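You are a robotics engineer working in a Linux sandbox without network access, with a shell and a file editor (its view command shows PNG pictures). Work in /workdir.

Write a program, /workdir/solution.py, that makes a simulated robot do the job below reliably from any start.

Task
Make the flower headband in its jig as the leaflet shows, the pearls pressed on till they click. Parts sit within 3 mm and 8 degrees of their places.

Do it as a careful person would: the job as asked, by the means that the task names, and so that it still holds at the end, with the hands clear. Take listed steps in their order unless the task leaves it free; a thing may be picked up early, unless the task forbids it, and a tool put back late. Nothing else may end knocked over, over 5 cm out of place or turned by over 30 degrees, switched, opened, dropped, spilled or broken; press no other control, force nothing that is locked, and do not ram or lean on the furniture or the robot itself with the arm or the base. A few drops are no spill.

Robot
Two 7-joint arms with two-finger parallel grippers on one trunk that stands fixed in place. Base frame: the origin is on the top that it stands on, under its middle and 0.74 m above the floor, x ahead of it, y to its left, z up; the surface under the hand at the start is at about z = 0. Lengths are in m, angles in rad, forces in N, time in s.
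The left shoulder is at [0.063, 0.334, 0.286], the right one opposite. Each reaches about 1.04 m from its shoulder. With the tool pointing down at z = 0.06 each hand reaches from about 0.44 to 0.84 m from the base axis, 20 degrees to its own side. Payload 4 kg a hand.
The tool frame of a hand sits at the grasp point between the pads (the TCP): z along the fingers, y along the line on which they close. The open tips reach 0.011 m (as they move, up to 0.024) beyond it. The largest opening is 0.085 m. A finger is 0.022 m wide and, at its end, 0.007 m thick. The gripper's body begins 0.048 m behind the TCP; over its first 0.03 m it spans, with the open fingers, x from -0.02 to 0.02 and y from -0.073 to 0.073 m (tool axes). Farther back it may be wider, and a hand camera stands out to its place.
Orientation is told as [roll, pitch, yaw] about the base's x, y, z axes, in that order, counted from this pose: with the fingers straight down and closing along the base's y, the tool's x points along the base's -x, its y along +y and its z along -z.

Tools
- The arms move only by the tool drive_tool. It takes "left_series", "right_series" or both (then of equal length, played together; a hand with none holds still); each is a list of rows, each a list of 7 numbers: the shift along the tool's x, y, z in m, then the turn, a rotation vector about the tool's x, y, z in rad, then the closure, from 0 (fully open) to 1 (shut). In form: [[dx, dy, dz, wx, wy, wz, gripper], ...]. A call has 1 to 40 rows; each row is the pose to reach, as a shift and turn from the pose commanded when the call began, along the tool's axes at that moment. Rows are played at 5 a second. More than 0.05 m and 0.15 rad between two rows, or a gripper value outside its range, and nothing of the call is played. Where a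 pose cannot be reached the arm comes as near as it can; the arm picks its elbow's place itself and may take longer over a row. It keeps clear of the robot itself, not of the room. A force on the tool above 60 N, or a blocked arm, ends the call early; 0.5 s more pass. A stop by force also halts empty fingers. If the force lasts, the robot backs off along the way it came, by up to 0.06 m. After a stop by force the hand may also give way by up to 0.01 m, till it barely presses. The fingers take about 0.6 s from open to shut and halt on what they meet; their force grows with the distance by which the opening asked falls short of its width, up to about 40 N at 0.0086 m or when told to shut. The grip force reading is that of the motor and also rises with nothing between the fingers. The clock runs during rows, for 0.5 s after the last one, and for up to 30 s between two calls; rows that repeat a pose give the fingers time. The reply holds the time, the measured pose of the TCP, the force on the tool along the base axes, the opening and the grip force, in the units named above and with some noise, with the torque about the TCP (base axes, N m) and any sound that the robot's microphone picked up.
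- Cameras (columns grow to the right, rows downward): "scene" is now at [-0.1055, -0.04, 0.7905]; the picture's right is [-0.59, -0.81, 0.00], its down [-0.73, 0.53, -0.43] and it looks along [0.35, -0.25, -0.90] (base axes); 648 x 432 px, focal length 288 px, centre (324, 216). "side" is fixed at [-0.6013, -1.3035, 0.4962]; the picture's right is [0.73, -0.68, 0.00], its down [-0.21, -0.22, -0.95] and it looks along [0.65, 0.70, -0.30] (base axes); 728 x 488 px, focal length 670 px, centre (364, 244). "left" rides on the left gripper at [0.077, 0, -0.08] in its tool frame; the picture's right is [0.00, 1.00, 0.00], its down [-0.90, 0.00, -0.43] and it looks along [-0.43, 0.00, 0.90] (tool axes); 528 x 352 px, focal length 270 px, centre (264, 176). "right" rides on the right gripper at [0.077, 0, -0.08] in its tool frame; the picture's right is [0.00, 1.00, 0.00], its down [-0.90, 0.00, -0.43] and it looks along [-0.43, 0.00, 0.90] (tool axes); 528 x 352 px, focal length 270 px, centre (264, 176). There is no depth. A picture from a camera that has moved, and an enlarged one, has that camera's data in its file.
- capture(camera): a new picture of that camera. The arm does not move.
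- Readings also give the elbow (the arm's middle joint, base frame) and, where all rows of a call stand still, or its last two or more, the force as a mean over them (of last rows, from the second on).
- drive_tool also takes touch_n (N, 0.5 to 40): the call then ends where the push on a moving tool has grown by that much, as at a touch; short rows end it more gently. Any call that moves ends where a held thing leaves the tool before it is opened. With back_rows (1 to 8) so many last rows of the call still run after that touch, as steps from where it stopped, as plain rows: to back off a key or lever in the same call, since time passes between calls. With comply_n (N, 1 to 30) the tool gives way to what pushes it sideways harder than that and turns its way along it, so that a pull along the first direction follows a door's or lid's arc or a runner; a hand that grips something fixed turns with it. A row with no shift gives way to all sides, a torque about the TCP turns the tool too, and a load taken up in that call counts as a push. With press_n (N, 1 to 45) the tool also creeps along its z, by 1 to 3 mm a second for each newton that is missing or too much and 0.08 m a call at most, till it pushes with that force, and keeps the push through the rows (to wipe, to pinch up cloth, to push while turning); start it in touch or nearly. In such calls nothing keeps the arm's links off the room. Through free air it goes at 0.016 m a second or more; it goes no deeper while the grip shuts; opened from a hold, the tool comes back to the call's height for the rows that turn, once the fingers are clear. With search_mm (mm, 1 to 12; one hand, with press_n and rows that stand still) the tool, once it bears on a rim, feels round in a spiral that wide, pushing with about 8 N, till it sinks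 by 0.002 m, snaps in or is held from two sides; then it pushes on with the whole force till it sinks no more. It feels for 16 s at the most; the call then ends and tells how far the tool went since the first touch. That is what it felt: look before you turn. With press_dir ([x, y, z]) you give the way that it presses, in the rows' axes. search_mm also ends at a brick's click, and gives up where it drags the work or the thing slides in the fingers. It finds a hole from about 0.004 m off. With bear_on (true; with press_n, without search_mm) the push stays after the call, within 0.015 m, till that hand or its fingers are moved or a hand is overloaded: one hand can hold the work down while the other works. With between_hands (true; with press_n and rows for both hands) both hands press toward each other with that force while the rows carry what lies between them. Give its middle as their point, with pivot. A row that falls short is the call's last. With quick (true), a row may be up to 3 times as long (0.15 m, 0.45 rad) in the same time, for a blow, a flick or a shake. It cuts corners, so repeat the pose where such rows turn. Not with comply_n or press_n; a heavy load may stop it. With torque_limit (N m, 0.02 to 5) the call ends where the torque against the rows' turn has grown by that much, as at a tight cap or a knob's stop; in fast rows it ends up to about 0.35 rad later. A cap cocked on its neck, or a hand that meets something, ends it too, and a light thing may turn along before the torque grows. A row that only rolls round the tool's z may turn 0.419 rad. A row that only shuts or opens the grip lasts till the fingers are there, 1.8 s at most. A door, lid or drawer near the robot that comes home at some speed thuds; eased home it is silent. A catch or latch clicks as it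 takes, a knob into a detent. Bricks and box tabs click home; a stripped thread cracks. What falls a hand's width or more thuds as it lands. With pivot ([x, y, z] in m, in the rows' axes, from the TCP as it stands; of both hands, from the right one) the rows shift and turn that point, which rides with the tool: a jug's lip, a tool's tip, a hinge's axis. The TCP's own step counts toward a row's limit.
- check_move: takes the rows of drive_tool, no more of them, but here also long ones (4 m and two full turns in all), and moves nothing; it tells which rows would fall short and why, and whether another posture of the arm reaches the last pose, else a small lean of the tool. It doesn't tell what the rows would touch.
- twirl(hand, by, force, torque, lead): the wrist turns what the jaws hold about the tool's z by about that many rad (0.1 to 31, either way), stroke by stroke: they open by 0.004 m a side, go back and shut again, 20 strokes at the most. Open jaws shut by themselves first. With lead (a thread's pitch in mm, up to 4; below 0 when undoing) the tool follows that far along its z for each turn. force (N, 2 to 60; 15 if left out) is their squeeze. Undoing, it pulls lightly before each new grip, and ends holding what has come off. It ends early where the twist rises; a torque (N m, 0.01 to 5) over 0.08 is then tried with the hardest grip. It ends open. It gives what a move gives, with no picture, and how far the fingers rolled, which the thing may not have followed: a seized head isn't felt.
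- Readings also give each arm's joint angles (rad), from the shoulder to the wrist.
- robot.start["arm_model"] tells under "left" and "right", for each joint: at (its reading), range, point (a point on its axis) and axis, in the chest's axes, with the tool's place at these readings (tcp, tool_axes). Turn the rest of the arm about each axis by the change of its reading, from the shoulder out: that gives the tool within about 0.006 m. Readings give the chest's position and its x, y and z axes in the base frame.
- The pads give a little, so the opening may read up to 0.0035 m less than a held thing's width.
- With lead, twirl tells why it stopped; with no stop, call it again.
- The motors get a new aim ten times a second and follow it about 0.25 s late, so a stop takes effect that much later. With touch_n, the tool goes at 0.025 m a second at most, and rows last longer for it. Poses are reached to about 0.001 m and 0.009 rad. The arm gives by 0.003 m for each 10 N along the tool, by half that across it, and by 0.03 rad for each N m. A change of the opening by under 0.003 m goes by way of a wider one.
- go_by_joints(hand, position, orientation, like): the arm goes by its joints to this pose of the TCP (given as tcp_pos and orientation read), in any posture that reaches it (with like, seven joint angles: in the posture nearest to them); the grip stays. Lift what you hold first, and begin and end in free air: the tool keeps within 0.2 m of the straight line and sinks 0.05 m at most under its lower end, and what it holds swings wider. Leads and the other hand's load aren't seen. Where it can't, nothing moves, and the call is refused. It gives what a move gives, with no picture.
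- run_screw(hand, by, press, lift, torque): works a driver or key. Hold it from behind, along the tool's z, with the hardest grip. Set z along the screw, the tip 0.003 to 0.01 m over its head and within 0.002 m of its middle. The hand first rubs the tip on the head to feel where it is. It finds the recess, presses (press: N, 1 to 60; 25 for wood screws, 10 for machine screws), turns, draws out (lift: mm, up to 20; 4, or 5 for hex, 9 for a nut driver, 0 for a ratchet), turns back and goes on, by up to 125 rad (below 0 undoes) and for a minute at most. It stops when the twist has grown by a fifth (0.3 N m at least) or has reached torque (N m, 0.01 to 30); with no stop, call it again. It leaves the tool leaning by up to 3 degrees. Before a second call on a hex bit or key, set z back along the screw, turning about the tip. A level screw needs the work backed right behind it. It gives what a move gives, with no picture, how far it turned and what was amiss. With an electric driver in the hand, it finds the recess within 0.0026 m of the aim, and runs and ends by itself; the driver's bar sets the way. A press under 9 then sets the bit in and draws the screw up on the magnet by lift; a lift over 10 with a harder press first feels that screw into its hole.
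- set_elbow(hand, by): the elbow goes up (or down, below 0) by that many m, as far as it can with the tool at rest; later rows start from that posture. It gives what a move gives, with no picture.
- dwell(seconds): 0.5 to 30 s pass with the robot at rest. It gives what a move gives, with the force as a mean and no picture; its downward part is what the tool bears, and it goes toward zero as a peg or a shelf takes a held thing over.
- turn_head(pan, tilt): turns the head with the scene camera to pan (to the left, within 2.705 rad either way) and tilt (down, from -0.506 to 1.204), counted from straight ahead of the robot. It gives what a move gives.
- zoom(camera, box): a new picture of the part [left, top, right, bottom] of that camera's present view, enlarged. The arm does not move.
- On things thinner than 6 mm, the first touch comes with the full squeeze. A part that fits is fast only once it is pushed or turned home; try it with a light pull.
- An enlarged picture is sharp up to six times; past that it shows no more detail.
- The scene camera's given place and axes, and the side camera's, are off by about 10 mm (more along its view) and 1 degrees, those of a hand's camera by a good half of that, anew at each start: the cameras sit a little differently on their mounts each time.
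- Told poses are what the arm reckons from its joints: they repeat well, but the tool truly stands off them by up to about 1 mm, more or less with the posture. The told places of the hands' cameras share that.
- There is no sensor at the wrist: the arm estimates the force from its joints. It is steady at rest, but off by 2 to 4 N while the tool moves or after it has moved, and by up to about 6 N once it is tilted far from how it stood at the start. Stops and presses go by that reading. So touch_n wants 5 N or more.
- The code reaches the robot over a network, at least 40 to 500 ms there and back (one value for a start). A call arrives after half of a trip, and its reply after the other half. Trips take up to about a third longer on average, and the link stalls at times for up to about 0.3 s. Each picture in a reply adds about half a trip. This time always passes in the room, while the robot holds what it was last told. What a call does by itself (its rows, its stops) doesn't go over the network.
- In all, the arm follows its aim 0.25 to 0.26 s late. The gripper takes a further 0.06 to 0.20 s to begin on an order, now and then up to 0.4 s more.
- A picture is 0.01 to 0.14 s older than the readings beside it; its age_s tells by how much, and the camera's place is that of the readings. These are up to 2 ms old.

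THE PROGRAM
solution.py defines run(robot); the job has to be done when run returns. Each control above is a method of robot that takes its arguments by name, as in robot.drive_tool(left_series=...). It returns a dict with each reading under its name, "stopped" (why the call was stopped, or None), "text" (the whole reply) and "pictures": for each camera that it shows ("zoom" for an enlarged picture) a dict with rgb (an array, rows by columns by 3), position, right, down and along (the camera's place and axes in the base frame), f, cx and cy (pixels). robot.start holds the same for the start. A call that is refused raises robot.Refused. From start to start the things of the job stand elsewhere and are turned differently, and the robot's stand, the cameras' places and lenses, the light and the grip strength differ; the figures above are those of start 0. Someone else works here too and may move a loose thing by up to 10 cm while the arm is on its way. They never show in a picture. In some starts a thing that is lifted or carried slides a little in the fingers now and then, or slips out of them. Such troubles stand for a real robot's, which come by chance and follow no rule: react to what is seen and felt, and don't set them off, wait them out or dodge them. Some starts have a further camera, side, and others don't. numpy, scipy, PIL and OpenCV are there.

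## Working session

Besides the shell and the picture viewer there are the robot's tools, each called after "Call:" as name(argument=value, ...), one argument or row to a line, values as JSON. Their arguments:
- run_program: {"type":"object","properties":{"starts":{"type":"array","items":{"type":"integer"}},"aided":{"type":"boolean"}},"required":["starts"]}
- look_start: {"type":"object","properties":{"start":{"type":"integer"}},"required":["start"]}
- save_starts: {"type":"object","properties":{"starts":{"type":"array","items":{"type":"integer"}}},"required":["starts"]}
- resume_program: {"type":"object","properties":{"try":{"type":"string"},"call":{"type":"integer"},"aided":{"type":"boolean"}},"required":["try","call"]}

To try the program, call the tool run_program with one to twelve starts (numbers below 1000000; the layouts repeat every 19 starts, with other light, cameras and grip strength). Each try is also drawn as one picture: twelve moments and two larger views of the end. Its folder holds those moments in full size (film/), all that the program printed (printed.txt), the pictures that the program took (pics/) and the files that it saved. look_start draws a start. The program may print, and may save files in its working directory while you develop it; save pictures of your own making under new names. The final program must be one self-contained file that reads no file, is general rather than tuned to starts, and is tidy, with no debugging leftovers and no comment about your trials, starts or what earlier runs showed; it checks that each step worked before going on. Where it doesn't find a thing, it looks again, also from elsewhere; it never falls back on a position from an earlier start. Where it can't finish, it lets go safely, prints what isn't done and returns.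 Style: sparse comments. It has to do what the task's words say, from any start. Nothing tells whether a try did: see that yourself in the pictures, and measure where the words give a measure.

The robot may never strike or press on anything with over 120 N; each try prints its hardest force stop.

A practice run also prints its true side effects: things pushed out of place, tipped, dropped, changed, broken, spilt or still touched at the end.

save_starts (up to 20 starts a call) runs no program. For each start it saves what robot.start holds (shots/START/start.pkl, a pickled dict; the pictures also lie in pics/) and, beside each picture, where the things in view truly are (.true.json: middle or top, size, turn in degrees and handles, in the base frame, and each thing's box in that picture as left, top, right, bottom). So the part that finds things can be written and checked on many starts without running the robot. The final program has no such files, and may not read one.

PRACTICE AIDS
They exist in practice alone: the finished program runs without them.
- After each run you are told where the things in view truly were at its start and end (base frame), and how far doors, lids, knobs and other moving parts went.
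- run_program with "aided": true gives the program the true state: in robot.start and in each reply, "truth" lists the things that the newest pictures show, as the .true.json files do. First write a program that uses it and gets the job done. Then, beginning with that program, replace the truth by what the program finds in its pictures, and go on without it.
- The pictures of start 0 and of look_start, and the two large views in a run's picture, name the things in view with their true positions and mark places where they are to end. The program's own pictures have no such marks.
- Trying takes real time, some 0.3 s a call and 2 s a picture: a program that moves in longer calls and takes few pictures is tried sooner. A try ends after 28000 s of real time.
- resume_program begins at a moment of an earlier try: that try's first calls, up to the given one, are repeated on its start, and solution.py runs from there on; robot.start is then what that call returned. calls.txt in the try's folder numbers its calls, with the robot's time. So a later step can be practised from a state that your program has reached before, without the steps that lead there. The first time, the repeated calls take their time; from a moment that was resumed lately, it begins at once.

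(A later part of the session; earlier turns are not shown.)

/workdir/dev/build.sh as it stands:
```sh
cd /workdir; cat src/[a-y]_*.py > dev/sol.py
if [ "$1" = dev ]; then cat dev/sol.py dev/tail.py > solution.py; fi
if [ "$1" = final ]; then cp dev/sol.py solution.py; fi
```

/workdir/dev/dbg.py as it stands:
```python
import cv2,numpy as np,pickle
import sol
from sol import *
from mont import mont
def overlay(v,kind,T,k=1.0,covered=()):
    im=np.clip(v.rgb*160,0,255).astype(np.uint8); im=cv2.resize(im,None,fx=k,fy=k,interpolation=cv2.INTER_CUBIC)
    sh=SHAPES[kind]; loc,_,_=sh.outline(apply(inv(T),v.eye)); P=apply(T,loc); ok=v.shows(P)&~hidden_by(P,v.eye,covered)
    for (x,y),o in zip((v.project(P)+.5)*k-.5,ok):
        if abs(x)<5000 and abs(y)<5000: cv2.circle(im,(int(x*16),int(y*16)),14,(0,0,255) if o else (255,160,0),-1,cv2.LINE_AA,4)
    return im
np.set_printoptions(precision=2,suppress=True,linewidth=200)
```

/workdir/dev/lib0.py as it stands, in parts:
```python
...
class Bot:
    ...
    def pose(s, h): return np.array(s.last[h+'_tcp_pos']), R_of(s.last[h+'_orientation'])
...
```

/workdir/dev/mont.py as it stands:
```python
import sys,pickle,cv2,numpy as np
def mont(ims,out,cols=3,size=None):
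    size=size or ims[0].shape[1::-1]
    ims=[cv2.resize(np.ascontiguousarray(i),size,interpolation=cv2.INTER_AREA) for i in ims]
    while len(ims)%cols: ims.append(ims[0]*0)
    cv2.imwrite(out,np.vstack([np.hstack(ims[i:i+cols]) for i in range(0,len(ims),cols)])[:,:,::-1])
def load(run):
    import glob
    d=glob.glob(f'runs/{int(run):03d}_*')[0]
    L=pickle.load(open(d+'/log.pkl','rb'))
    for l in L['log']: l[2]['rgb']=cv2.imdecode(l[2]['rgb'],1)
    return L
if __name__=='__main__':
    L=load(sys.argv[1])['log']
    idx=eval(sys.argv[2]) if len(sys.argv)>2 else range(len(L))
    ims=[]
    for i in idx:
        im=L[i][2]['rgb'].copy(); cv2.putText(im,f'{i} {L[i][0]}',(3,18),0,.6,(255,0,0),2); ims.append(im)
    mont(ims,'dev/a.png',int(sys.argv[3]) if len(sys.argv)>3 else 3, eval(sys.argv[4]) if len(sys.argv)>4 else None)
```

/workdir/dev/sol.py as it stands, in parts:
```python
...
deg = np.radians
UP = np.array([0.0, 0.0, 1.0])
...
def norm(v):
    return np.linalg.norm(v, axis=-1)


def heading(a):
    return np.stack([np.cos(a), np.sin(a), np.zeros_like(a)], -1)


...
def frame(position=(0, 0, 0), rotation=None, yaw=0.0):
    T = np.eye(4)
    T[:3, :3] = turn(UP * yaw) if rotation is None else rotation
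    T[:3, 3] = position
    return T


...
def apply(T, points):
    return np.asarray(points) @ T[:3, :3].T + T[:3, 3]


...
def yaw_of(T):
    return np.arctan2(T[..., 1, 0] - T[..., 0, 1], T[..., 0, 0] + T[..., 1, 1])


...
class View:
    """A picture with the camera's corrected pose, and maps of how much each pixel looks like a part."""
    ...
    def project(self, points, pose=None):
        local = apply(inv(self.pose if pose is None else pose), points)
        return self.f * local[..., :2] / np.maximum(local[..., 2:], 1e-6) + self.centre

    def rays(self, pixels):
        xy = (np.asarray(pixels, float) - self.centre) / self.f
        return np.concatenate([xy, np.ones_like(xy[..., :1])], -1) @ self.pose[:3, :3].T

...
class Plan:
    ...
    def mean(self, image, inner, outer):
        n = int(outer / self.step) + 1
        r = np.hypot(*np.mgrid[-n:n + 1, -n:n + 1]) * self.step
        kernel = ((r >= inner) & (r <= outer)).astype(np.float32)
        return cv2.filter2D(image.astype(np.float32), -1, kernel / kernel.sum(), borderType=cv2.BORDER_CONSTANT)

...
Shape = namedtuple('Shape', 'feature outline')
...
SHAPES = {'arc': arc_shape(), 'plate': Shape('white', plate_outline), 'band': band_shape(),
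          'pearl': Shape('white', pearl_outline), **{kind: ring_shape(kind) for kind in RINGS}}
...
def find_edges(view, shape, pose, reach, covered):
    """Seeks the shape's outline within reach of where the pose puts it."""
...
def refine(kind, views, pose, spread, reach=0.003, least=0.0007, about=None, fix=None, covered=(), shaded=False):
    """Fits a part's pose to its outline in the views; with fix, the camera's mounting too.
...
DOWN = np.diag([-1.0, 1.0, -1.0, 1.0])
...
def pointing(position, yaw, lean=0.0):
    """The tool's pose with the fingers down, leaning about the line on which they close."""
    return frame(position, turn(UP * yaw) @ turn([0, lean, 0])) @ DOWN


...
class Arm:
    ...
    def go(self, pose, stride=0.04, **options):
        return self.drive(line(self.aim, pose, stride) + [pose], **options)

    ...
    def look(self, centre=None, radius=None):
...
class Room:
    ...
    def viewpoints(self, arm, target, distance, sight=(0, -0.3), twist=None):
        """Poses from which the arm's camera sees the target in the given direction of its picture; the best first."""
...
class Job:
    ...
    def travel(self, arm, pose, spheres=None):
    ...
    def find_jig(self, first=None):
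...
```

View /workdir/dev/a.png

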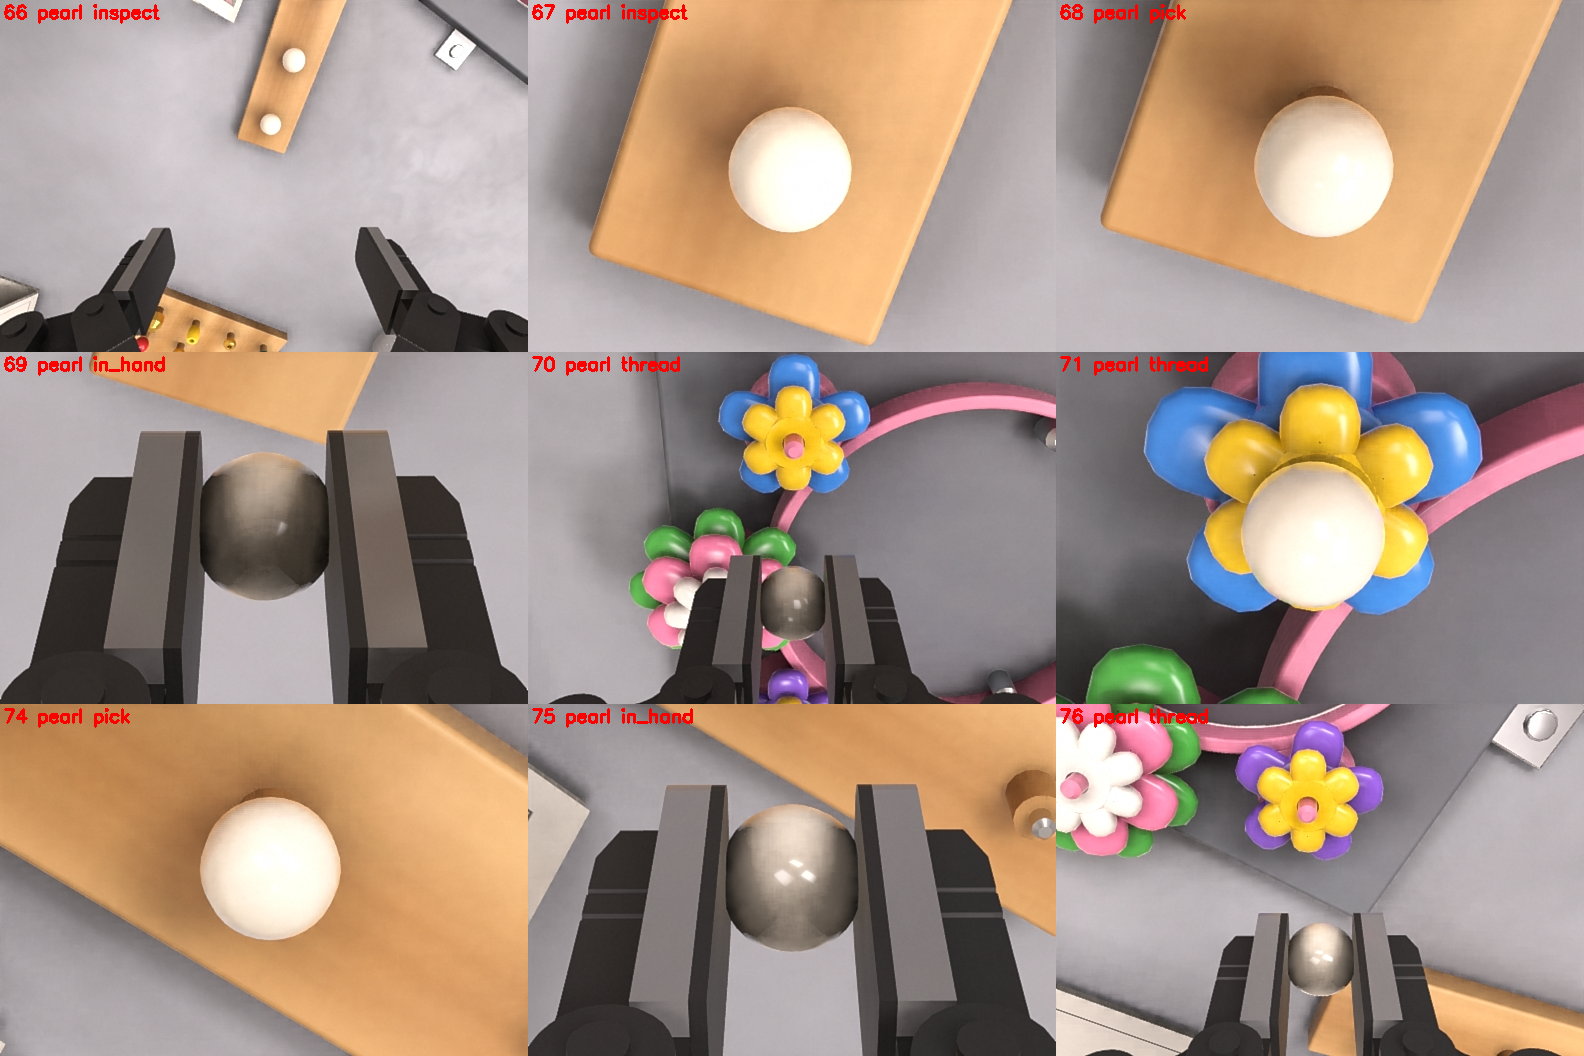

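```bash
cd /workdir && nproc && free -g | head -2 && python3 - <<'EOF'
import json,glob
for f in sorted(glob.glob('shots/1/pics/*.true.json'))[:4]:
    d=json.load(open(f))
    things=d if isinstance(d,list) else d.get('things',d)
    for t in things:
        print(f[-22:],{k:v for k,v in t.items() if k!='box'})
EOF
cat > dev/t11.py <<'EOF'
from dbg import *
from mont import load
L=load(11)
for i,k in ((67,81),(68,81),(73,89),(74,89),(71,86)):
    tag,cam,p,_=L['log'][i]
    v=View(p,L['grey'][cam],L['fix'][cam])
    T=L['fits'][k]['out'][0].copy()
    if k==86: T[2,3]=0.044
    c=v.project(T[:3,3]); d=norm(T[:3,3]-v.eye)
    f=sol.refine('pearl',[v],T,[.004,.004,0,0,0,0],shaded=True); T=f.pose
    loc,found,across,n=find_edges(v,SHAPES['pearl']._replace(feature='any'),T,0.001,())
    r=v.rays(found); r/=norm(r)[:,None]; s=(T[:3,3]-v.eye); dist=norm(np.cross(r,s))
    ang=np.degrees(np.arctan2(*(found-v.project(T[:3,3])).T[::-1]))
    o=np.argsort(ang)
    print(i,'view angle',np.degrees(np.arccos(-s[2]/norm(s))).round(),'mean',dist.mean()*1000)
    print(np.c_[ang[o],dist[o]*1000][::3].T)
EOF
sh dev/build.sh; python3 dev/t11.py
```

```text
2
               total        used        free      shared  buff/cache   available
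Mem:               3           0           3           0           0           3
ics/000_left.true.json {'name': 'headband', 'centre': [0.192, 0.153, 0.019], 'size': [0.136, 0.139, 0.038], 'yaw': 77.0, 'tilt': 0, 'foot_top_z': [0.0, 0.038]}
ics/000_left.true.json {'name': 'leaf ring', 'centre': [0.284, -0.327, 0.023], 'size': [0.056, 0.053, 0.006], 'yaw': -97.0, 'tilt': 0, 'foot_top_z': [0.02, 0.026]}
ics/000_left.true.json {'name': 'large petal ring', 'centre': [0.207, -0.386, 0.023], 'size': [0.046, 0.044, 0.006], 'yaw': -97.0, 'tilt': 0, 'foot_top_z': [0.02, 0.026]}
ics/000_left.true.json {'name': 'small petal ring', 'centre': [0.293, -0.26, 0.023], 'size': [0.031, 0.029, 0.006], 'yaw': -97.0, 'tilt': 0, 'foot_top_z': [0.02, 0.026]}
ics/000_left.true.json {'name': 'medium petal ring', 'centre': [0.225, -0.251, 0.023], 'size': [0.04, 0.038, 0.006], 'yaw': -97.0, 'tilt': 0, 'foot_top_z': [0.02, 0.026]}
ics/000_left.true.json {'name': 'small petal ring', 'centre': [0.276, -0.395, 0.023], 'size': [0.028, 0.026, 0.006], 'yaw': -97.0, 'tilt': 0, 'foot_top_z': [0.02, 0.026]}
ics/000_left.true.json {'name': 'medium petal ring', 'centre': [0.359, -0.268, 0.023], 'size': [0.04, 0.038, 0.006], 'yaw': -97.0, 'tilt': 0, 'foot_top_z': [0.02, 0.026]}
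ics/000_left.true.json {'name': 'small petal ring', 'centre': [0.216, -0.319, 0.023], 'size': [0.028, 0.026, 0.006], 'yaw': -97.0, 'tilt': 0, 'foot_top_z': [0.02, 0.026]}
ics/000_left.true.json {'name': 'snap pearl', 'centre': [0.381, 0.151, 0.027], 'size': [0.016, 0.016, 0.014], 'yaw': 100.0, 'tilt': 0, 'foot_top_z': [0.02, 0.034]}
ics/000_left.true.json {'name': 'snap pearl', 'centre': [0.39, 0.101, 0.027], 'size': [0.016, 0.016, 0.014], 'yaw': 100.0, 'tilt': 0, 'foot_top_z': [0.02, 0.034]}
ics/000_left.true.json {'name': 'snap pearl', 'centre': [0.399, 0.052, 0.027], 'size': [0.016, 0.016, 0.014], 'yaw': 100.0, 'tilt': 0, 'foot_top_z': [0.02, 0.034]}
ics/000_left.true.json {'name': 'leaflet', 'centre': [0.549, -0.103, 0.133], 'size': [0.42, 0.193, 0.265], 'yaw': -87.0, 'tilt': 0, 'foot_top_z': [0.0, 0.265]}
ics/000_left.true.json {'name': 'pearl board', 'centre': [0.39, 0.101, 0.012], 'size': [0.15, 0.045, 0.024], 'yaw': -80.0, 'tilt': 0, 'foot_top_z': [0.0, 0.024]}
ics/000_left.true.json {'name': 'petal board', 'centre': [0.281, -0.327, 0.013], 'size': [0.19, 0.2, 0.025], 'yaw': -97.0, 'tilt': 0, 'foot_top_z': [0.0, 0.025]}
cs/000_right.true.json {'name': 'headband', 'centre': [0.192, 0.153, 0.019], 'size': [0.136, 0.139, 0.038], 'yaw': 77.0, 'tilt': 0, 'foot_top_z': [0.0, 0.038]}
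cs/000_right.true.json {'name': 'leaf ring', 'centre': [0.284, -0.327, 0.023], 'size': [0.056, 0.053, 0.006], 'yaw': -97.0, 'tilt': 0, 'foot_top_z': [0.02, 0.026]}
cs/000_right.true.json {'name': 'large petal ring', 'centre': [0.207, -0.386, 0.023], 'size': [0.046, 0.044, 0.006], 'yaw': -97.0, 'tilt': 0, 'foot_top_z': [0.02, 0.026]}
cs/000_right.true.json {'name': 'small petal ring', 'centre': [0.293, -0.26, 0.023], 'size': [0.031, 0.029, 0.006], 'yaw': -97.0, 'tilt': 0, 'foot_top_z': [0.02, 0.026]}
cs/000_right.true.json {'name': 'medium petal ring', 'centre': [0.225, -0.251, 0.023], 'size': [0.04, 0.038, 0.006], 'yaw': -97.0, 'tilt': 0, 'foot_top_z': [0.02, 0.026]}
cs/000_right.true.json {'name': 'small petal ring', 'centre': [0.276, -0.395, 0.023], 'size': [0.028, 0.026, 0.006], 'yaw': -97.0, 'tilt': 0, 'foot_top_z': [0.02, 0.026]}
cs/000_right.true.json {'name': 'medium petal ring', 'centre': [0.359, -0.268, 0.023], 'size': [0.04, 0.038, 0.006], 'yaw': -97.0, 'tilt': 0, 'foot_top_z': [0.02, 0.026]}
cs/000_right.true.json {'name': 'small petal ring', 'centre': [0.216, -0.319, 0.023], 'size': [0.028, 0.026, 0.006], 'yaw': -97.0, 'tilt': 0, 'foot_top_z': [0.02, 0.026]}
cs/000_right.true.json {'name': 'snap pearl', 'centre': [0.381, 0.151, 0.027], 'size': [0.016, 0.016, 0.014], 'yaw': 100.0, 'tilt': 0, 'foot_top_z': [0.02, 0.034]}
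cs/000_right.true.json {'name': 'snap pearl', 'centre': [0.39, 0.101, 0.027], 'size': [0.016, 0.016, 0.014], 'yaw': 100.0, 'tilt': 0, 'foot_top_z': [0.02, 0.034]}
cs/000_right.true.json {'name': 'snap pearl', 'centre': [0.399, 0.052, 0.027], 'size': [0.016, 0.016, 0.014], 'yaw': 100.0, 'tilt': 0, 'foot_top_z': [0.02, 0.034]}
cs/000_right.true.json {'name': 'leaflet', 'centre': [0.549, -0.103, 0.133], 'size': [0.42, 0.193, 0.265], 'yaw': -87.0, 'tilt': 0, 'foot_top_z': [0.0, 0.265]}
cs/000_right.true.json {'name': 'pearl board', 'centre': [0.39, 0.101, 0.012], 'size': [0.15, 0.045, 0.024], 'yaw': -80.0, 'tilt': 0, 'foot_top_z': [0.0, 0.024]}
cs/000_right.true.json {'name': 'petal board', 'centre': [0.281, -0.327, 0.013], 'size': [0.19, 0.2, 0.025], 'yaw': -97.0, 'tilt': 0, 'foot_top_z': [0.0, 0.025]}
cs/000_scene.true.json {'name': 'headband', 'centre': [0.192, 0.153, 0.019], 'size': [0.136, 0.139, 0.038], 'yaw': 77.0, 'tilt': 0, 'foot_top_z': [0.0, 0.038]}
cs/000_scene.true.json {'name': 'leaf ring', 'centre': [0.284, -0.327, 0.023], 'size': [0.056, 0.053, 0.006], 'yaw': -97.0, 'tilt': 0, 'foot_top_z': [0.02, 0.026]}
cs/000_scene.true.json {'name': 'large petal ring', 'centre': [0.207, -0.386, 0.023], 'size': [0.046, 0.044, 0.006], 'yaw': -97.0, 'tilt': 0, 'foot_top_z': [0.02, 0.026]}
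cs/000_scene.true.json {'name': 'small petal ring', 'centre': [0.293, -0.26, 0.023], 'size': [0.031, 0.029, 0.006], 'yaw': -97.0, 'tilt': 0, 'foot_top_z': [0.02, 0.026]}
cs/000_scene.true.json {'name': 'medium petal ring', 'centre': [0.225, -0.251, 0.023], 'size': [0.04, 0.038, 0.006], 'yaw': -97.0, 'tilt': 0, 'foot_top_z': [0.02, 0.026]}
cs/000_scene.true.json {'name': 'small petal ring', 'centre': [0.276, -0.395, 0.023], 'size': [0.028, 0.026, 0.006], 'yaw': -97.0, 'tilt': 0, 'foot_top_z': [0.02, 0.026]}
cs/000_scene.true.json {'name': 'medium petal ring', 'centre': [0.359, -0.268, 0.023], 'size': [0.04, 0.038, 0.006], 'yaw': -97.0, 'tilt': 0, 'foot_top_z': [0.02, 0.026]}
cs/000_scene.true.json {'name': 'small petal ring', 'centre': [0.216, -0.319, 0.023], 'size': [0.028, 0.026, 0.006], 'yaw': -97.0, 'tilt': 0, 'foot_top_z': [0.02, 0.026]}
cs/000_scene.true.json {'name': 'snap pearl', 'centre': [0.381, 0.151, 0.027], 'size': [0.016, 0.016, 0.014], 'yaw': 100.0, 'tilt': 0, 'foot_top_z': [0.02, 0.034]}
cs/000_scene.true.json {'name': 'snap pearl', 'centre': [0.39, 0.101, 0.027], 'size': [0.016, 0.016, 0.014], 'yaw': 100.0, 'tilt': 0, 'foot_top_z': [0.02, 0.034]}
cs/000_scene.true.json {'name': 'snap pearl', 'centre': [0.399, 0.052, 0.027], 'size': [0.016, 0.016, 0.014], 'yaw': 100.0, 'tilt': 0, 'foot_top_z': [0.02, 0.034]}
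cs/000_scene.true.json {'name': 'leaflet', 'centre': [0.549, -0.103, 0.133], 'size': [0.42, 0.193, 0.265], 'yaw': -87.0, 'tilt': 0, 'foot_top_z': [0.0, 0.265]}
cs/000_scene.true.json {'name': 'pearl board', 'centre': [0.39, 0.101, 0.012], 'size': [0.15, 0.045, 0.024], 'yaw': -80.0, 'tilt': 0, 'foot_top_z': [0.0, 0.024]}
cs/000_scene.true.json {'name': 'petal board', 'centre': [0.281, -0.327, 0.013], 'size': [0.19, 0.2, 0.025], 'yaw': -97.0, 'tilt': 0, 'foot_top_z': [0.0, 0.025]}
ics/000_side.true.json {'name': 'headband', 'centre': [0.192, 0.153, 0.019], 'size': [0.136, 0.139, 0.038], 'yaw': 77.0, 'tilt': 0, 'foot_top_z': [0.0, 0.038]}
ics/000_side.true.json {'name': 'leaf ring', 'centre': [0.284, -0.327, 0.023], 'size': [0.056, 0.053, 0.006], 'yaw': -97.0, 'tilt': 0, 'foot_top_z': [0.02, 0.026]}
ics/000_side.true.json {'name': 'large petal ring', 'centre': [0.207, -0.386, 0.023], 'size': [0.046, 0.044, 0.006], 'yaw': -97.0, 'tilt': 0, 'foot_top_z': [0.02, 0.026]}
ics/000_side.true.json {'name': 'small petal ring', 'centre': [0.293, -0.26, 0.023], 'size': [0.031, 0.029, 0.006], 'yaw': -97.0, 'tilt': 0, 'foot_top_z': [0.02, 0.026]}
ics/000_side.true.json {'name': 'medium petal ring', 'centre': [0.225, -0.251, 0.023], 'size': [0.04, 0.038, 0.006], 'yaw': -97.0, 'tilt': 0, 'foot_top_z': [0.02, 0.026]}
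ics/000_side.true.json {'name': 'small petal ring', 'centre': [0.276, -0.395, 0.023], 'size': [0.028, 0.026, 0.006], 'yaw': -97.0, 'tilt': 0, 'foot_top_z': [0.02, 0.026]}
ics/000_side.true.json {'name': 'medium petal ring', 'centre': [0.359, -0.268, 0.023], 'size': [0.04, 0.038, 0.006], 'yaw': -97.0, 'tilt': 0, 'foot_top_z': [0.02, 0.026]}
ics/000_side.true.json {'name': 'small petal ring', 'centre': [0.216, -0.319, 0.023], 'size': [0.028, 0.026, 0.006], 'yaw': -97.0, 'tilt': 0, 'foot_top_z': [0.02, 0.026]}
ics/000_side.true.json {'name': 'snap pearl', 'centre': [0.381, 0.151, 0.027], 'size': [0.016, 0.016, 0.014], 'yaw': 100.0, 'tilt': 0, 'foot_top_z': [0.02, 0.034]}
ics/000_side.true.json {'name': 'snap pearl', 'centre': [0.39, 0.101, 0.027], 'size': [0.016, 0.016, 0.014], 'yaw': 100.0, 'tilt': 0, 'foot_top_z': [0.02, 0.034]}
ics/000_side.true.json {'name': 'snap pearl', 'centre': [0.399, 0.052, 0.027], 'size': [0.016, 0.016, 0.014], 'yaw': 100.0, 'tilt': 0, 'foot_top_z': [0.02, 0.034]}
ics/000_side.true.json {'name': 'leaflet', 'centre': [0.549, -0.103, 0.133], 'size': [0.42, 0.193, 0.265], 'yaw': -87.0, 'tilt': 0, 'foot_top_z': [0.0, 0.265]}
ics/000_side.true.json {'name': 'pearl board', 'centre': [0.39, 0.101, 0.012], 'size': [0.15, 0.045, 0.024], 'yaw': -80.0, 'tilt': 0, 'foot_top_z': [0.0, 0.024]}
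ics/000_side.true.json {'name': 'petal board', 'centre': [0.281, -0.327, 0.013], 'size': [0.19, 0.2, 0.025], 'yaw': -97.0, 'tilt': 0, 'foot_top_z': [0.0, 0.025]}
67 view angle 14.0 mean 8.160571222572148
[[-176.18 -160.91 -145.69 -130.6  -115.65 -100.82  -86.06  -71.31  -56.52  -41.62  -26.57  -11.4     3.84   19.1    34.29   49.39   64.34   79.18   93.94  108.69  123.48  138.39  153.42  168.58]
 [   8.12    8.07    8.      8.05    8.1     8.12    8.15    8.17    8.09    8.05    8.15    8.2     8.23    8.26    8.23    8.2     8.26    8.26    8.24    8.2     8.14    8.16    8.17    8.13]]
68 view angle 25.0 mean 8.218145501482944
[[-177.56 -162.56 -147.56 -132.56 -117.56 -102.56  -87.56  -72.56  -57.56  -42.56  -27.56  -12.56    2.44   17.44   32.44   47.44   62.44   77.44   92.44  107.44  122.44  137.44  152.44  167.44]
 [   8.12    7.96    7.98    8.03    8.01    8.01    7.98    8.03    8.04    8.04    7.97    8.      8.18    8.23    8.27    8.49    8.59    8.65    8.62    8.62    8.55    8.41    8.26    8.2 ]]
73 view angle 13.0 mean 8.147369812873865
[[-175.82 -160.52 -145.31 -130.29 -115.45 -100.74  -86.07  -71.37  -56.57  -41.6   -26.44  -11.14    4.2    19.5    34.68   49.7    64.55   79.26   93.93  108.63  123.43  138.41  153.56  168.84]
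 [   8.19    8.16    8.06    8.05    8.11    8.1     8.12    8.13    8.09    8.05    8.12    8.19    8.2     8.24    8.19    8.16    8.17    8.18    8.17    8.17    8.14    8.17    8.18    8.19]]
74 view angle 25.0 mean 8.239725706472893
[[-177.34 -162.34 -147.34 -132.34 -117.34 -102.34  -87.34  -72.34  -57.34  -42.34  -27.34  -12.34    2.66   17.66   32.66   47.66   62.66   77.66   92.66  107.66  122.66  137.66  152.66  167.66]
 [   8.11    7.97    8.01    8.05    8.      8.      7.99    8.01    8.06    8.      7.97    8.03    8.21    8.24    8.34    8.51    8.64    8.68    8.69    8.67    8.61    8.46    8.28    8.24]]
71 view angle 26.0 mean 8.270736139066996
[[-177.74 -162.74 -147.74 -132.74 -117.74 -102.74  -87.74  -72.74  -57.74  -42.74  -27.74  -12.74    2.26   17.26   32.26   47.26   62.26   77.26  107.26  122.26  137.26  152.26  167.26]
 [   8.21    8.05    8.02    8.06    7.99    7.98    7.94    8.01    8.01    8.04    8.02    8.1     8.3     8.34    8.42    8.65    8.75    8.73    8.82    8.69    8.54    8.38    8.29]]
```

```bash
cd /workdir && cat > dev/exp1.py <<'EOF'

def experiment(job):
    job.find_jig()
    arm = job.arms[0]
    P = np.array([0.381, 0.151, 0.027])
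    t = [t for t in job.robot.start['truth'] if t['name'] == 'snap pearl']
    P = np.array(max(t, key=lambda t: t['centre'][1])['centre'])
    yaw = deg(-100) + pi + deg(90)
    best = job.room.viewpoints(arm, P, 0.2)[0][1]
    yaw = yaw_of(best @ DOWN)
    job.travel(arm, best)
    arm.look()
    for lean, d in ((0, 0.17), (12, 0.16), (25, 0.16), (38, 0.16), (48, 0.16), (56, 0.18)):
        for sgn in (1, -1):
            T = pointing(np.zeros(3), yaw, sgn * deg(lean))
            if (T @ arm.mount)[2, 2] > -np.cos(deg(25)) - 0.01: break
        T[:3, 3] = P - T[:3, :3] @ apply(arm.mount, [0, 0, d])
        print(lean, T[:3, 3])
        arm.go(T)
        arm.look(P, 0.016)
Job.make = experiment
EOF
cat dev/sol.py dev/exp1.py dev/tail.py > solution.py
```

```text
(no output)
```

Call:
run_program(
  starts=[1,20],
  aided=true,
)

```text
start 1: the program ran to its end; ended at 25 s after 19 calls; force stops 0; side effects: none; picture: runs/012_start1/film.png
truly, at the start (base frame, m): headband middle [0.192, 0.153, 0.019], turned 77.0 degrees; leaf ring middle [0.284, -0.327, 0.023], turned -97.0 degrees; large petal ring middle [0.207, -0.386, 0.023], turned -97.0 degrees; small petal ring middle [0.293, -0.26, 0.023], turned -97.0 degrees; medium petal ring middle [0.225, -0.251, 0.023], turned -97.0 degrees; small petal ring middle [0.276, -0.395, 0.023], turned -97.0 degrees; medium petal ring middle [0.359, -0.268, 0.023], turned -97.0 degrees; small petal ring middle [0.216, -0.319, 0.023], turned -97.0 degrees; snap pearl middle [0.381, 0.151, 0.027], turned 100.0 degrees; snap pearl middle [0.39, 0.101, 0.027], turned 100.0 degrees; snap pearl middle [0.399, 0.052, 0.027], turned 100.0 degrees; leaflet middle [0.549, -0.103, 0.133], turned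 -87.0 degrees; pearl board middle [0.39, 0.101, 0.012], turned -80.0 degrees; petal board middle [0.281, -0.327, 0.013], turned -97.0 degrees
truly, at the end (base frame, m): headband middle [0.192, 0.153, 0.019], turned 77.0 degrees; leaf ring middle [0.284, -0.327, 0.023], turned -97.0 degrees; large petal ring middle [0.207, -0.386, 0.023], turned -97.0 degrees; small petal ring middle [0.293, -0.26, 0.023], turned -97.0 degrees; medium petal ring middle [0.225, -0.251, 0.023], turned -97.0 degrees; small petal ring middle [0.276, -0.395, 0.023], turned -97.0 degrees; medium petal ring middle [0.359, -0.268, 0.023], turned -97.0 degrees; small petal ring middle [0.216, -0.319, 0.023], turned -97.0 degrees; snap pearl middle [0.381, 0.151, 0.027], turned 100.0 degrees; snap pearl middle [0.39, 0.101, 0.027], turned 100.0 degrees; snap pearl middle [0.399, 0.052, 0.027], turned 100.0 degrees; leaflet middle [0.549, -0.103, 0.133], turned -87.0 degrees; petal board middle [0.281, -0.327, 0.013], turned -97.0 degrees
76.3] w=85.1 F=[1.4, -0.3, 2.2] q=[1.23 0.92 0.3  1.64 0.38 1.22 0.6 ] el=[0.18 0.01 0.54]   
      err=[0.36 0.07 0.59] [-0.23 -0.01 -0.  ]
  #13 pic 5 left experiment
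56 [0.4  0.22 0.07]
  #14 t=16.0 l n=15 p=[398.  216.9  73.5] w=85.1 F=[0.3, -2.1, -2.2] q=[-0.78  1.06 -0.68  1.91 -0.32  0.86  2.34] el=[0.32 0.59 0.49]   
      err=[0.36 0.35 0.39] [0.08 0.21 0.06]
  #15 pic 6 left experiment
  #16 t=18.1 l n=5 p=[398.2 216.9 133.2] w=85.1 F=[2.8, -2.4, -1.8] q=[-0.79  0.92 -0.72  1.92 -0.37  0.96  2.29] el=[0.29 0.57 0.54]   
      err=[0.47 0.24 0.05] [ 0.    0.09 -0.  ]
  #18 t=21.6 l n=13 p=[274.6 506.8 399.4] w=85.1 F=[1.3, -0.6, -1.3] q=[-1.7  -0.15 -0.41  1.78 -0.5   1.58  1.76] el=[0.06 0.27 0.7 ]   
  #19 t=24.7 l n=12 p=[-39.5 602.8 399.7] w=85.1 F=[2.3, -1.3, -1.9] q=[-2.09 -0.05 -0.15  1.61 -0.01  1.58  1.22] el=[0.07 0.31 0.71]   



........................................................................................................................................................................................................................................................................................................................................................................................................................................................................................................................................................................................................................................................................................................................................................................................................................................................................................................................................................................................................................................................................................................................................................................................................................................................................................................................................................................................................................................................
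END todo=[('band', None), ('blue', 'right'), ('purple', 'left'), ('green', 'middle'), ('yellow', 'right'), ('yellow', 'left'), ('pink', 'middle'), ('white', 'middle'), ('pearl', 'right'), ('pearl', 'left'), ('pearl', 'middle')] real=29s

start 20: the program ran to its end; ended at 28 s after 18 calls; force stops 0; side effects: none; picture: runs/012_start20/film.png
truly, at the start (base frame, m): headband middle [0.192, 0.153, 0.019], turned 77.0 degrees; leaf ring middle [0.284, -0.327, 0.023], turned -97.0 degrees; large petal ring middle [0.207, -0.386, 0.023], turned -97.0 degrees; small petal ring middle [0.293, -0.26, 0.023], turned -97.0 degrees; medium petal ring middle [0.225, -0.251, 0.023], turned -97.0 degrees; small petal ring middle [0.276, -0.395, 0.023], turned -97.0 degrees; medium petal ring middle [0.359, -0.268, 0.023], turned -97.0 degrees; small petal ring middle [0.216, -0.319, 0.023], turned -97.0 degrees; snap pearl middle [0.39, 0.101, 0.027], turned 100.0 degrees; snap pearl middle [0.399, 0.052, 0.027], turned 100.0 degrees; leaflet middle [0.549, -0.103, 0.133], turned -87.0 degrees; pearl board middle [0.39, 0.101, 0.012], turned -80.0 degrees; petal board middle [0.281, -0.327, 0.013], turned -97.0 degrees
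truly, at the end (base frame, m): headband middle [0.192, 0.153, 0.019], turned 77.0 degrees; leaf ring middle [0.284, -0.327, 0.023], turned -97.0 degrees; large petal ring middle [0.207, -0.386, 0.023], turned -97.0 degrees; small petal ring middle [0.293, -0.26, 0.023], turned -97.0 degrees; medium petal ring middle [0.225, -0.251, 0.023], turned -97.0 degrees; small petal ring middle [0.276, -0.395, 0.023], turned -97.0 degrees; medium petal ring middle [0.359, -0.268, 0.023], turned -97.0 degrees; small petal ring middle [0.216, -0.319, 0.023], turned -97.0 degrees; snap pearl middle [0.381, 0.151, 0.027], turned 100.0 degrees; snap pearl middle [0.39, 0.101, 0.027], turned 100.0 degrees; snap pearl middle [0.399, 0.052, 0.027], turned 100.0 degrees; leaflet middle [0.549, -0.103, 0.133], turned -87.0 degrees; petal board middle [0.281, -0.327, 0.013], turned -97.0 degrees
      err=[-0.49  0.04  0.22] [-0.06 -0.1   0.07]
  #11 pic 4 left experiment
48 [0.4  0.06 0.08]
  #12 t=15.0 l n=3 p=[401.6  60.   75.8] w=85.3 F=[-1.1, -1.3, 0.4] q=[0.92 1.13 0.07 1.07 0.27 1.72 0.38] el=[0.3  0.03 0.47]   
      err=[0.1  0.15 0.26] [-0.03 -0.01  0.02]
  #13 pic 5 left experiment
56 [0.37 0.17 0.07]
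  #14 t=19.5 l n=15 p=[373.1 166.   73.4] w=85.3 F=[-0.7, 0.6, -0.6] q=[-1.02  1.26 -0.99  2.44  0.36 -0.09  1.4 ] el=[0.26 0.67 0.42]   
      err=[-0.02  0.01  0.42] [0.09 0.32 0.02]
  #15 pic 6 left experiment
  #16 t=22.1 l n=6 p=[372.6 166.1 133.2] w=85.3 F=[-1.7, 3.3, -1.2] q=[-1.09  1.12 -1.19  2.45  0.28  0.04  1.29] el=[0.23 0.67 0.47]   
      err=[-0.53  0.01  0.1 ] [0.09 0.04 0.02]
  #18 t=27.8 l n=22 p=[-39.  602.  399.7] w=85.3 F=[0.9, 0.4, 0.8] q=[-2.98  0.71 -2.1   1.6   0.64  1.89  0.26] el=[-0.21  0.36  0.61]   



........................................................................................................................................................................................................................................................................................................................................................................................................................................................................................................................................................................................................................................................................................................................................................................................................................................................................................................................................................................................................................................................................................................................................................................................................................................................................................................................................................................................................................................................
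END todo=[('band', None), ('blue', 'right'), ('purple', 'left'), ('green', 'middle'), ('yellow', 'right'), ('yellow', 'left'), ('pink', 'middle'), ('white', 'middle'), ('pearl', 'right'), ('pearl', 'left'), ('pearl', 'middle')] real=31s
```

```bash
cd /workdir; ls runs
```

```text
002_start1
003_start1
004_start1
005_start1
007_start1
008_start1
009_start1
010_start7
011_start1
012_start1
012_start20
```

```bash
cd /workdir; ls -l --time-style=full-iso runs/012_start1 runs/012_start20 | cut -c30-; python3 - <<'EOF'
import sys; sys.path.insert(0,'dev')
from mont import *
import pickle
ims=[]
for d in ('runs/012_start1','runs/012_start20'):
    L=pickle.load(open(d+'/log.pkl','rb'))['log']
    ims+=[cv2.imdecode(l[2]['rgb'],1) for l in L[1:7]]
mont(ims,'dev/a.png',3)
EOF
```

```text
342 1970-01-01 00:00:00.000000000 +0000 calls.txt
096 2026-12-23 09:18:47.375817175 +0000 film
885 1970-01-01 00:00:00.000000000 +0000 film.png
099 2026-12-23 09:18:40.481633361 +0000 log.pkl
096 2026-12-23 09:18:32.505542781 +0000 pics
623 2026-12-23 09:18:40.481633361 +0000 printed.txt
574 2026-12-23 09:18:10.090034946 +0000 solution.py



323 1970-01-01 00:00:00.000000000 +0000 calls.txt
096 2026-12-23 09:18:50.511817034 +0000 film
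768 1970-01-01 00:00:00.000000000 +0000 film.png
087 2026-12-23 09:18:43.087602705 +0000 log.pkl
096 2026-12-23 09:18:35.389253632 +0000 pics
499 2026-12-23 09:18:43.087602705 +0000 printed.txt
574 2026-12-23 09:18:10.798285352 +0000 solution.py
```

View /workdir/dev/a.png

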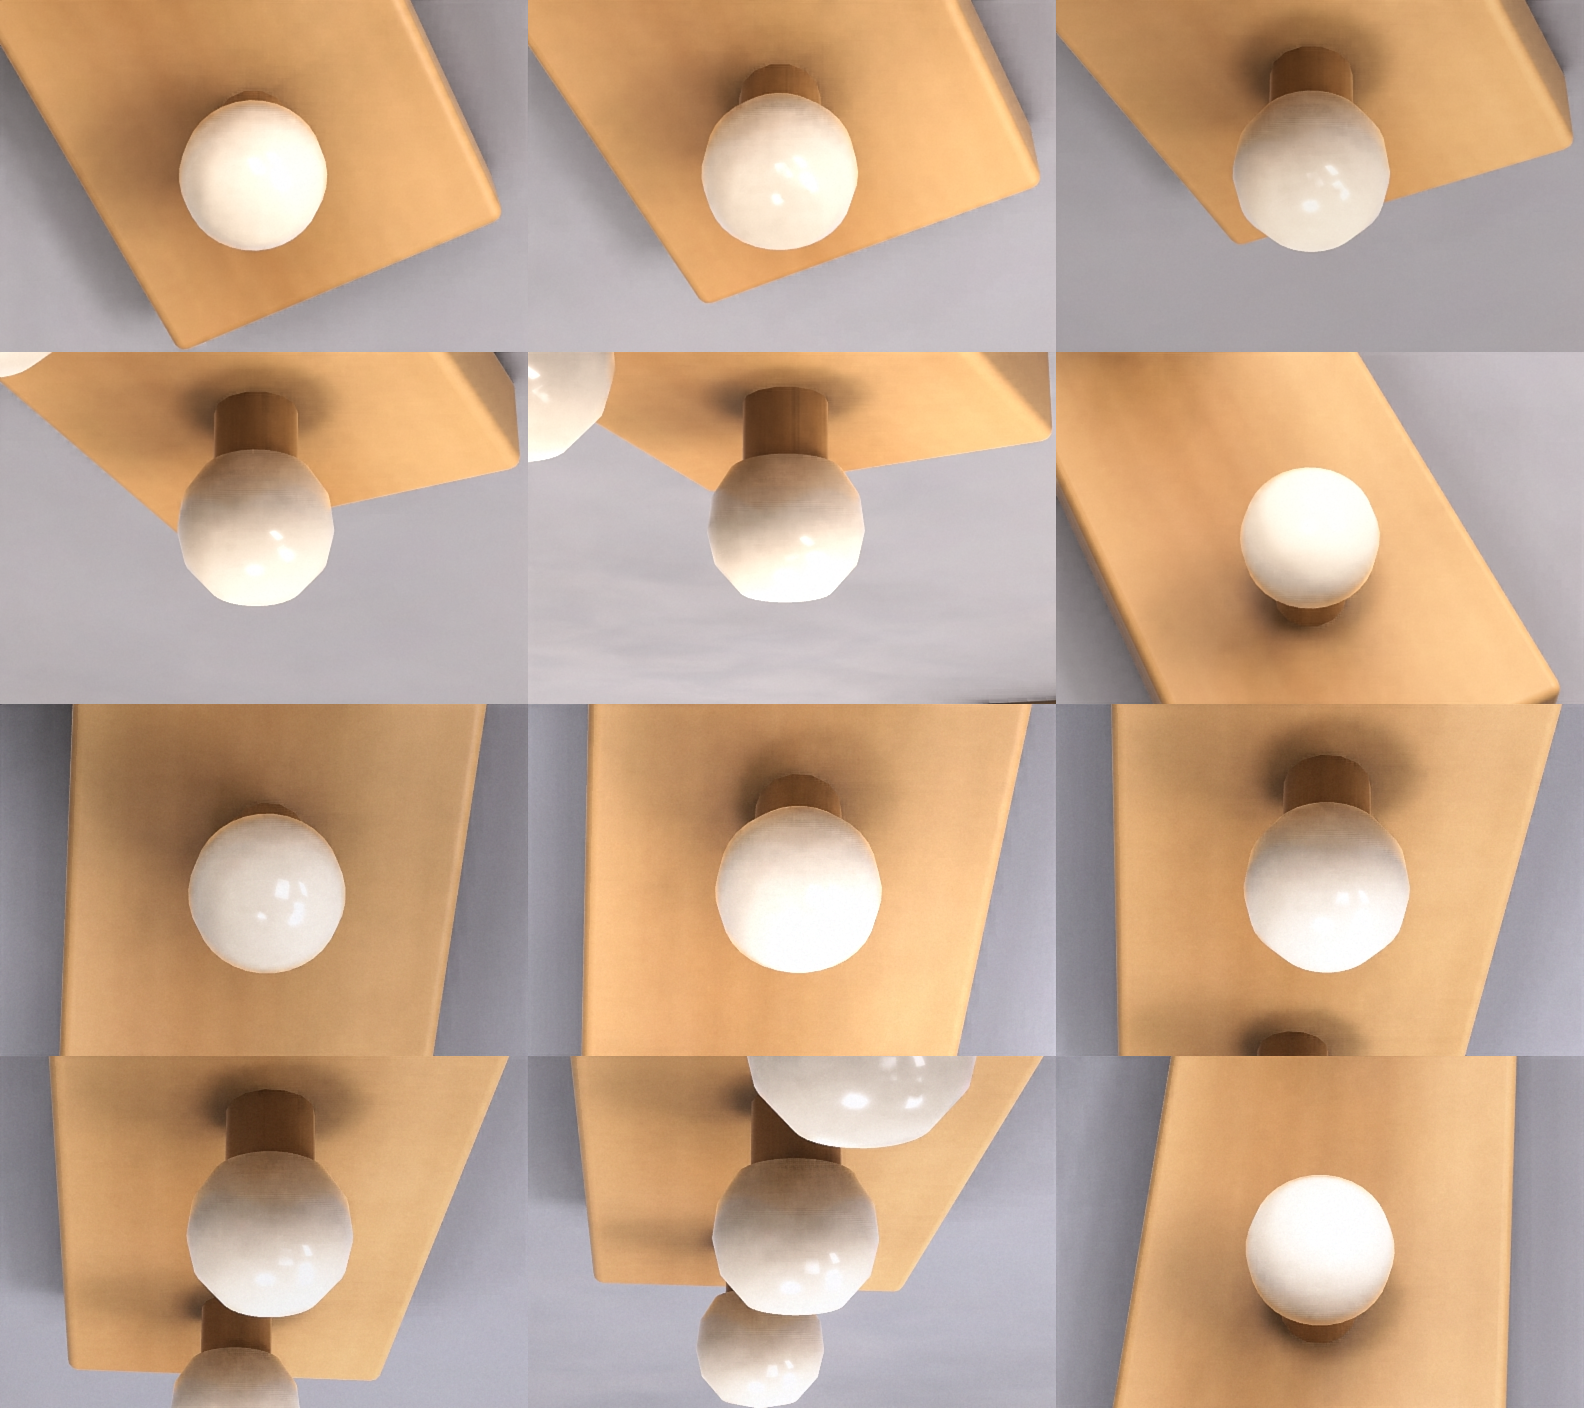

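```bash
cd /workdir; cat > dev/t12.py <<'EOF'
from dbg import *
import pickle
from scipy.optimize import least_squares
def lathe(prof):
    r,z=prof.T
    def outline(eye):
        sight=-eye/norm(eye)
        u=np.cross(sight,[1,0,0.01]); u/=norm(u)
        normals=heading(np.linspace(0,2*pi,72,endpoint=False))[:,:2]@[u,np.cross(sight,u)]
        flat=normals*[1,1,0]; reach=norm(flat)[:,None]
        k=np.argmax(reach*r+normals[:,2:]*z,1)
        return flat/np.maximum(reach,1e-9)*r[k,None]+UP*z[k,None], normals, np.cross(sight,normals)
    return outline
def prof(x): return np.array([(x[0],-.007),(x[1],-x[2]),(x[3],0),(x[1],x[2]),(x[0],.007)])
x=np.array([.0044,.00735,.0039,.008])
sol.SHAPES['pearl']=Shape('white',lathe(prof(x)))
data=[];ims=[]
for d in ('runs/012_start1','runs/012_start20'):
    L=pickle.load(open(d+'/log.pkl','rb'))
    for l in L['log'][1:7]:
        p=l[2]; p['rgb']=cv2.imdecode(p['rgb'],1); v=View(p,L['grey']['left'])
        P=np.array([0.381,0.151,0.027]); best=None
        # coarse: image-centre based search
        for dx in np.arange(-.006,.0061,.003):
          for dy in np.arange(-.006,.0061,.003):
            f=sol.refine('pearl',[v],frame(P+v.pose[:3,:3]@[dx,dy,0]),[.005,.005,.005,0,0,0],0.003,shaded=True)
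            if best is None or f.count>best.count: best=f
        T=best.pose
        loc,found,across,n=find_edges(v,SHAPES['pearl']._replace(feature='any'),T,0.0006,())
        data.append((v,T,found,across)); ims.append(overlay(v,'pearl',T)); print(best.share,(T[:3,3]-P)*1000)
mont(ims,'dev/a.png',3)
def res(q):
    out=[]
    pr=prof(np.r_[q[:3]/1000,.008]); r,z=pr.T
    for i,(v,T,found,across) in enumerate(data):
        c=T[:3,3]+q[3+3*i:6+3*i]/1000
        rays=v.rays(found); t=v.rays(found+np.c_[-across[:,1],across[:,0]]*1e3)
        n=np.cross(rays,t); n/=norm(n)[:,None]; s=n@(v.eye-c); n*=np.sign(s)[:,None]
        out.append((abs(s)-np.max(norm(n[:,:2])[:,None]*r+n[:,2:]*z,1))*1000)
    return np.concatenate(out)
s=least_squares(res,np.r_[x[:3]*1000,np.zeros(3*len(data))],loss='cauchy',f_scale=0.05)
print(s.x[:3],np.median(abs(s.fun)))
EOF
python3 dev/t12.py
```

```text
1.0 [ 1.84  2.42 -6.42]
1.0 [ 2.    4.3  -6.71]
0.9027777777777778 [ 1.99  3.63 -3.86]
1.0 [ 2.83  6.89 -3.68]
0.9722222222222222 [ 3.23  8.54 -2.44]
1.0 [-0.21 -3.59 -7.49]
0.0 [ 7.19 -3.71 -2.55]
0.0 [ 7.05 -3.01 -3.64]
0.7 [ 0.57 -3.16 -4.1 ]
0.90625 [-0.08 -1.08  0.99]
0.8 [-0.58  0.55  0.27]
0.0 [ 7.13 -3.43  3.07]
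[4.36 7.28 3.68] 0.03380964912664836
```

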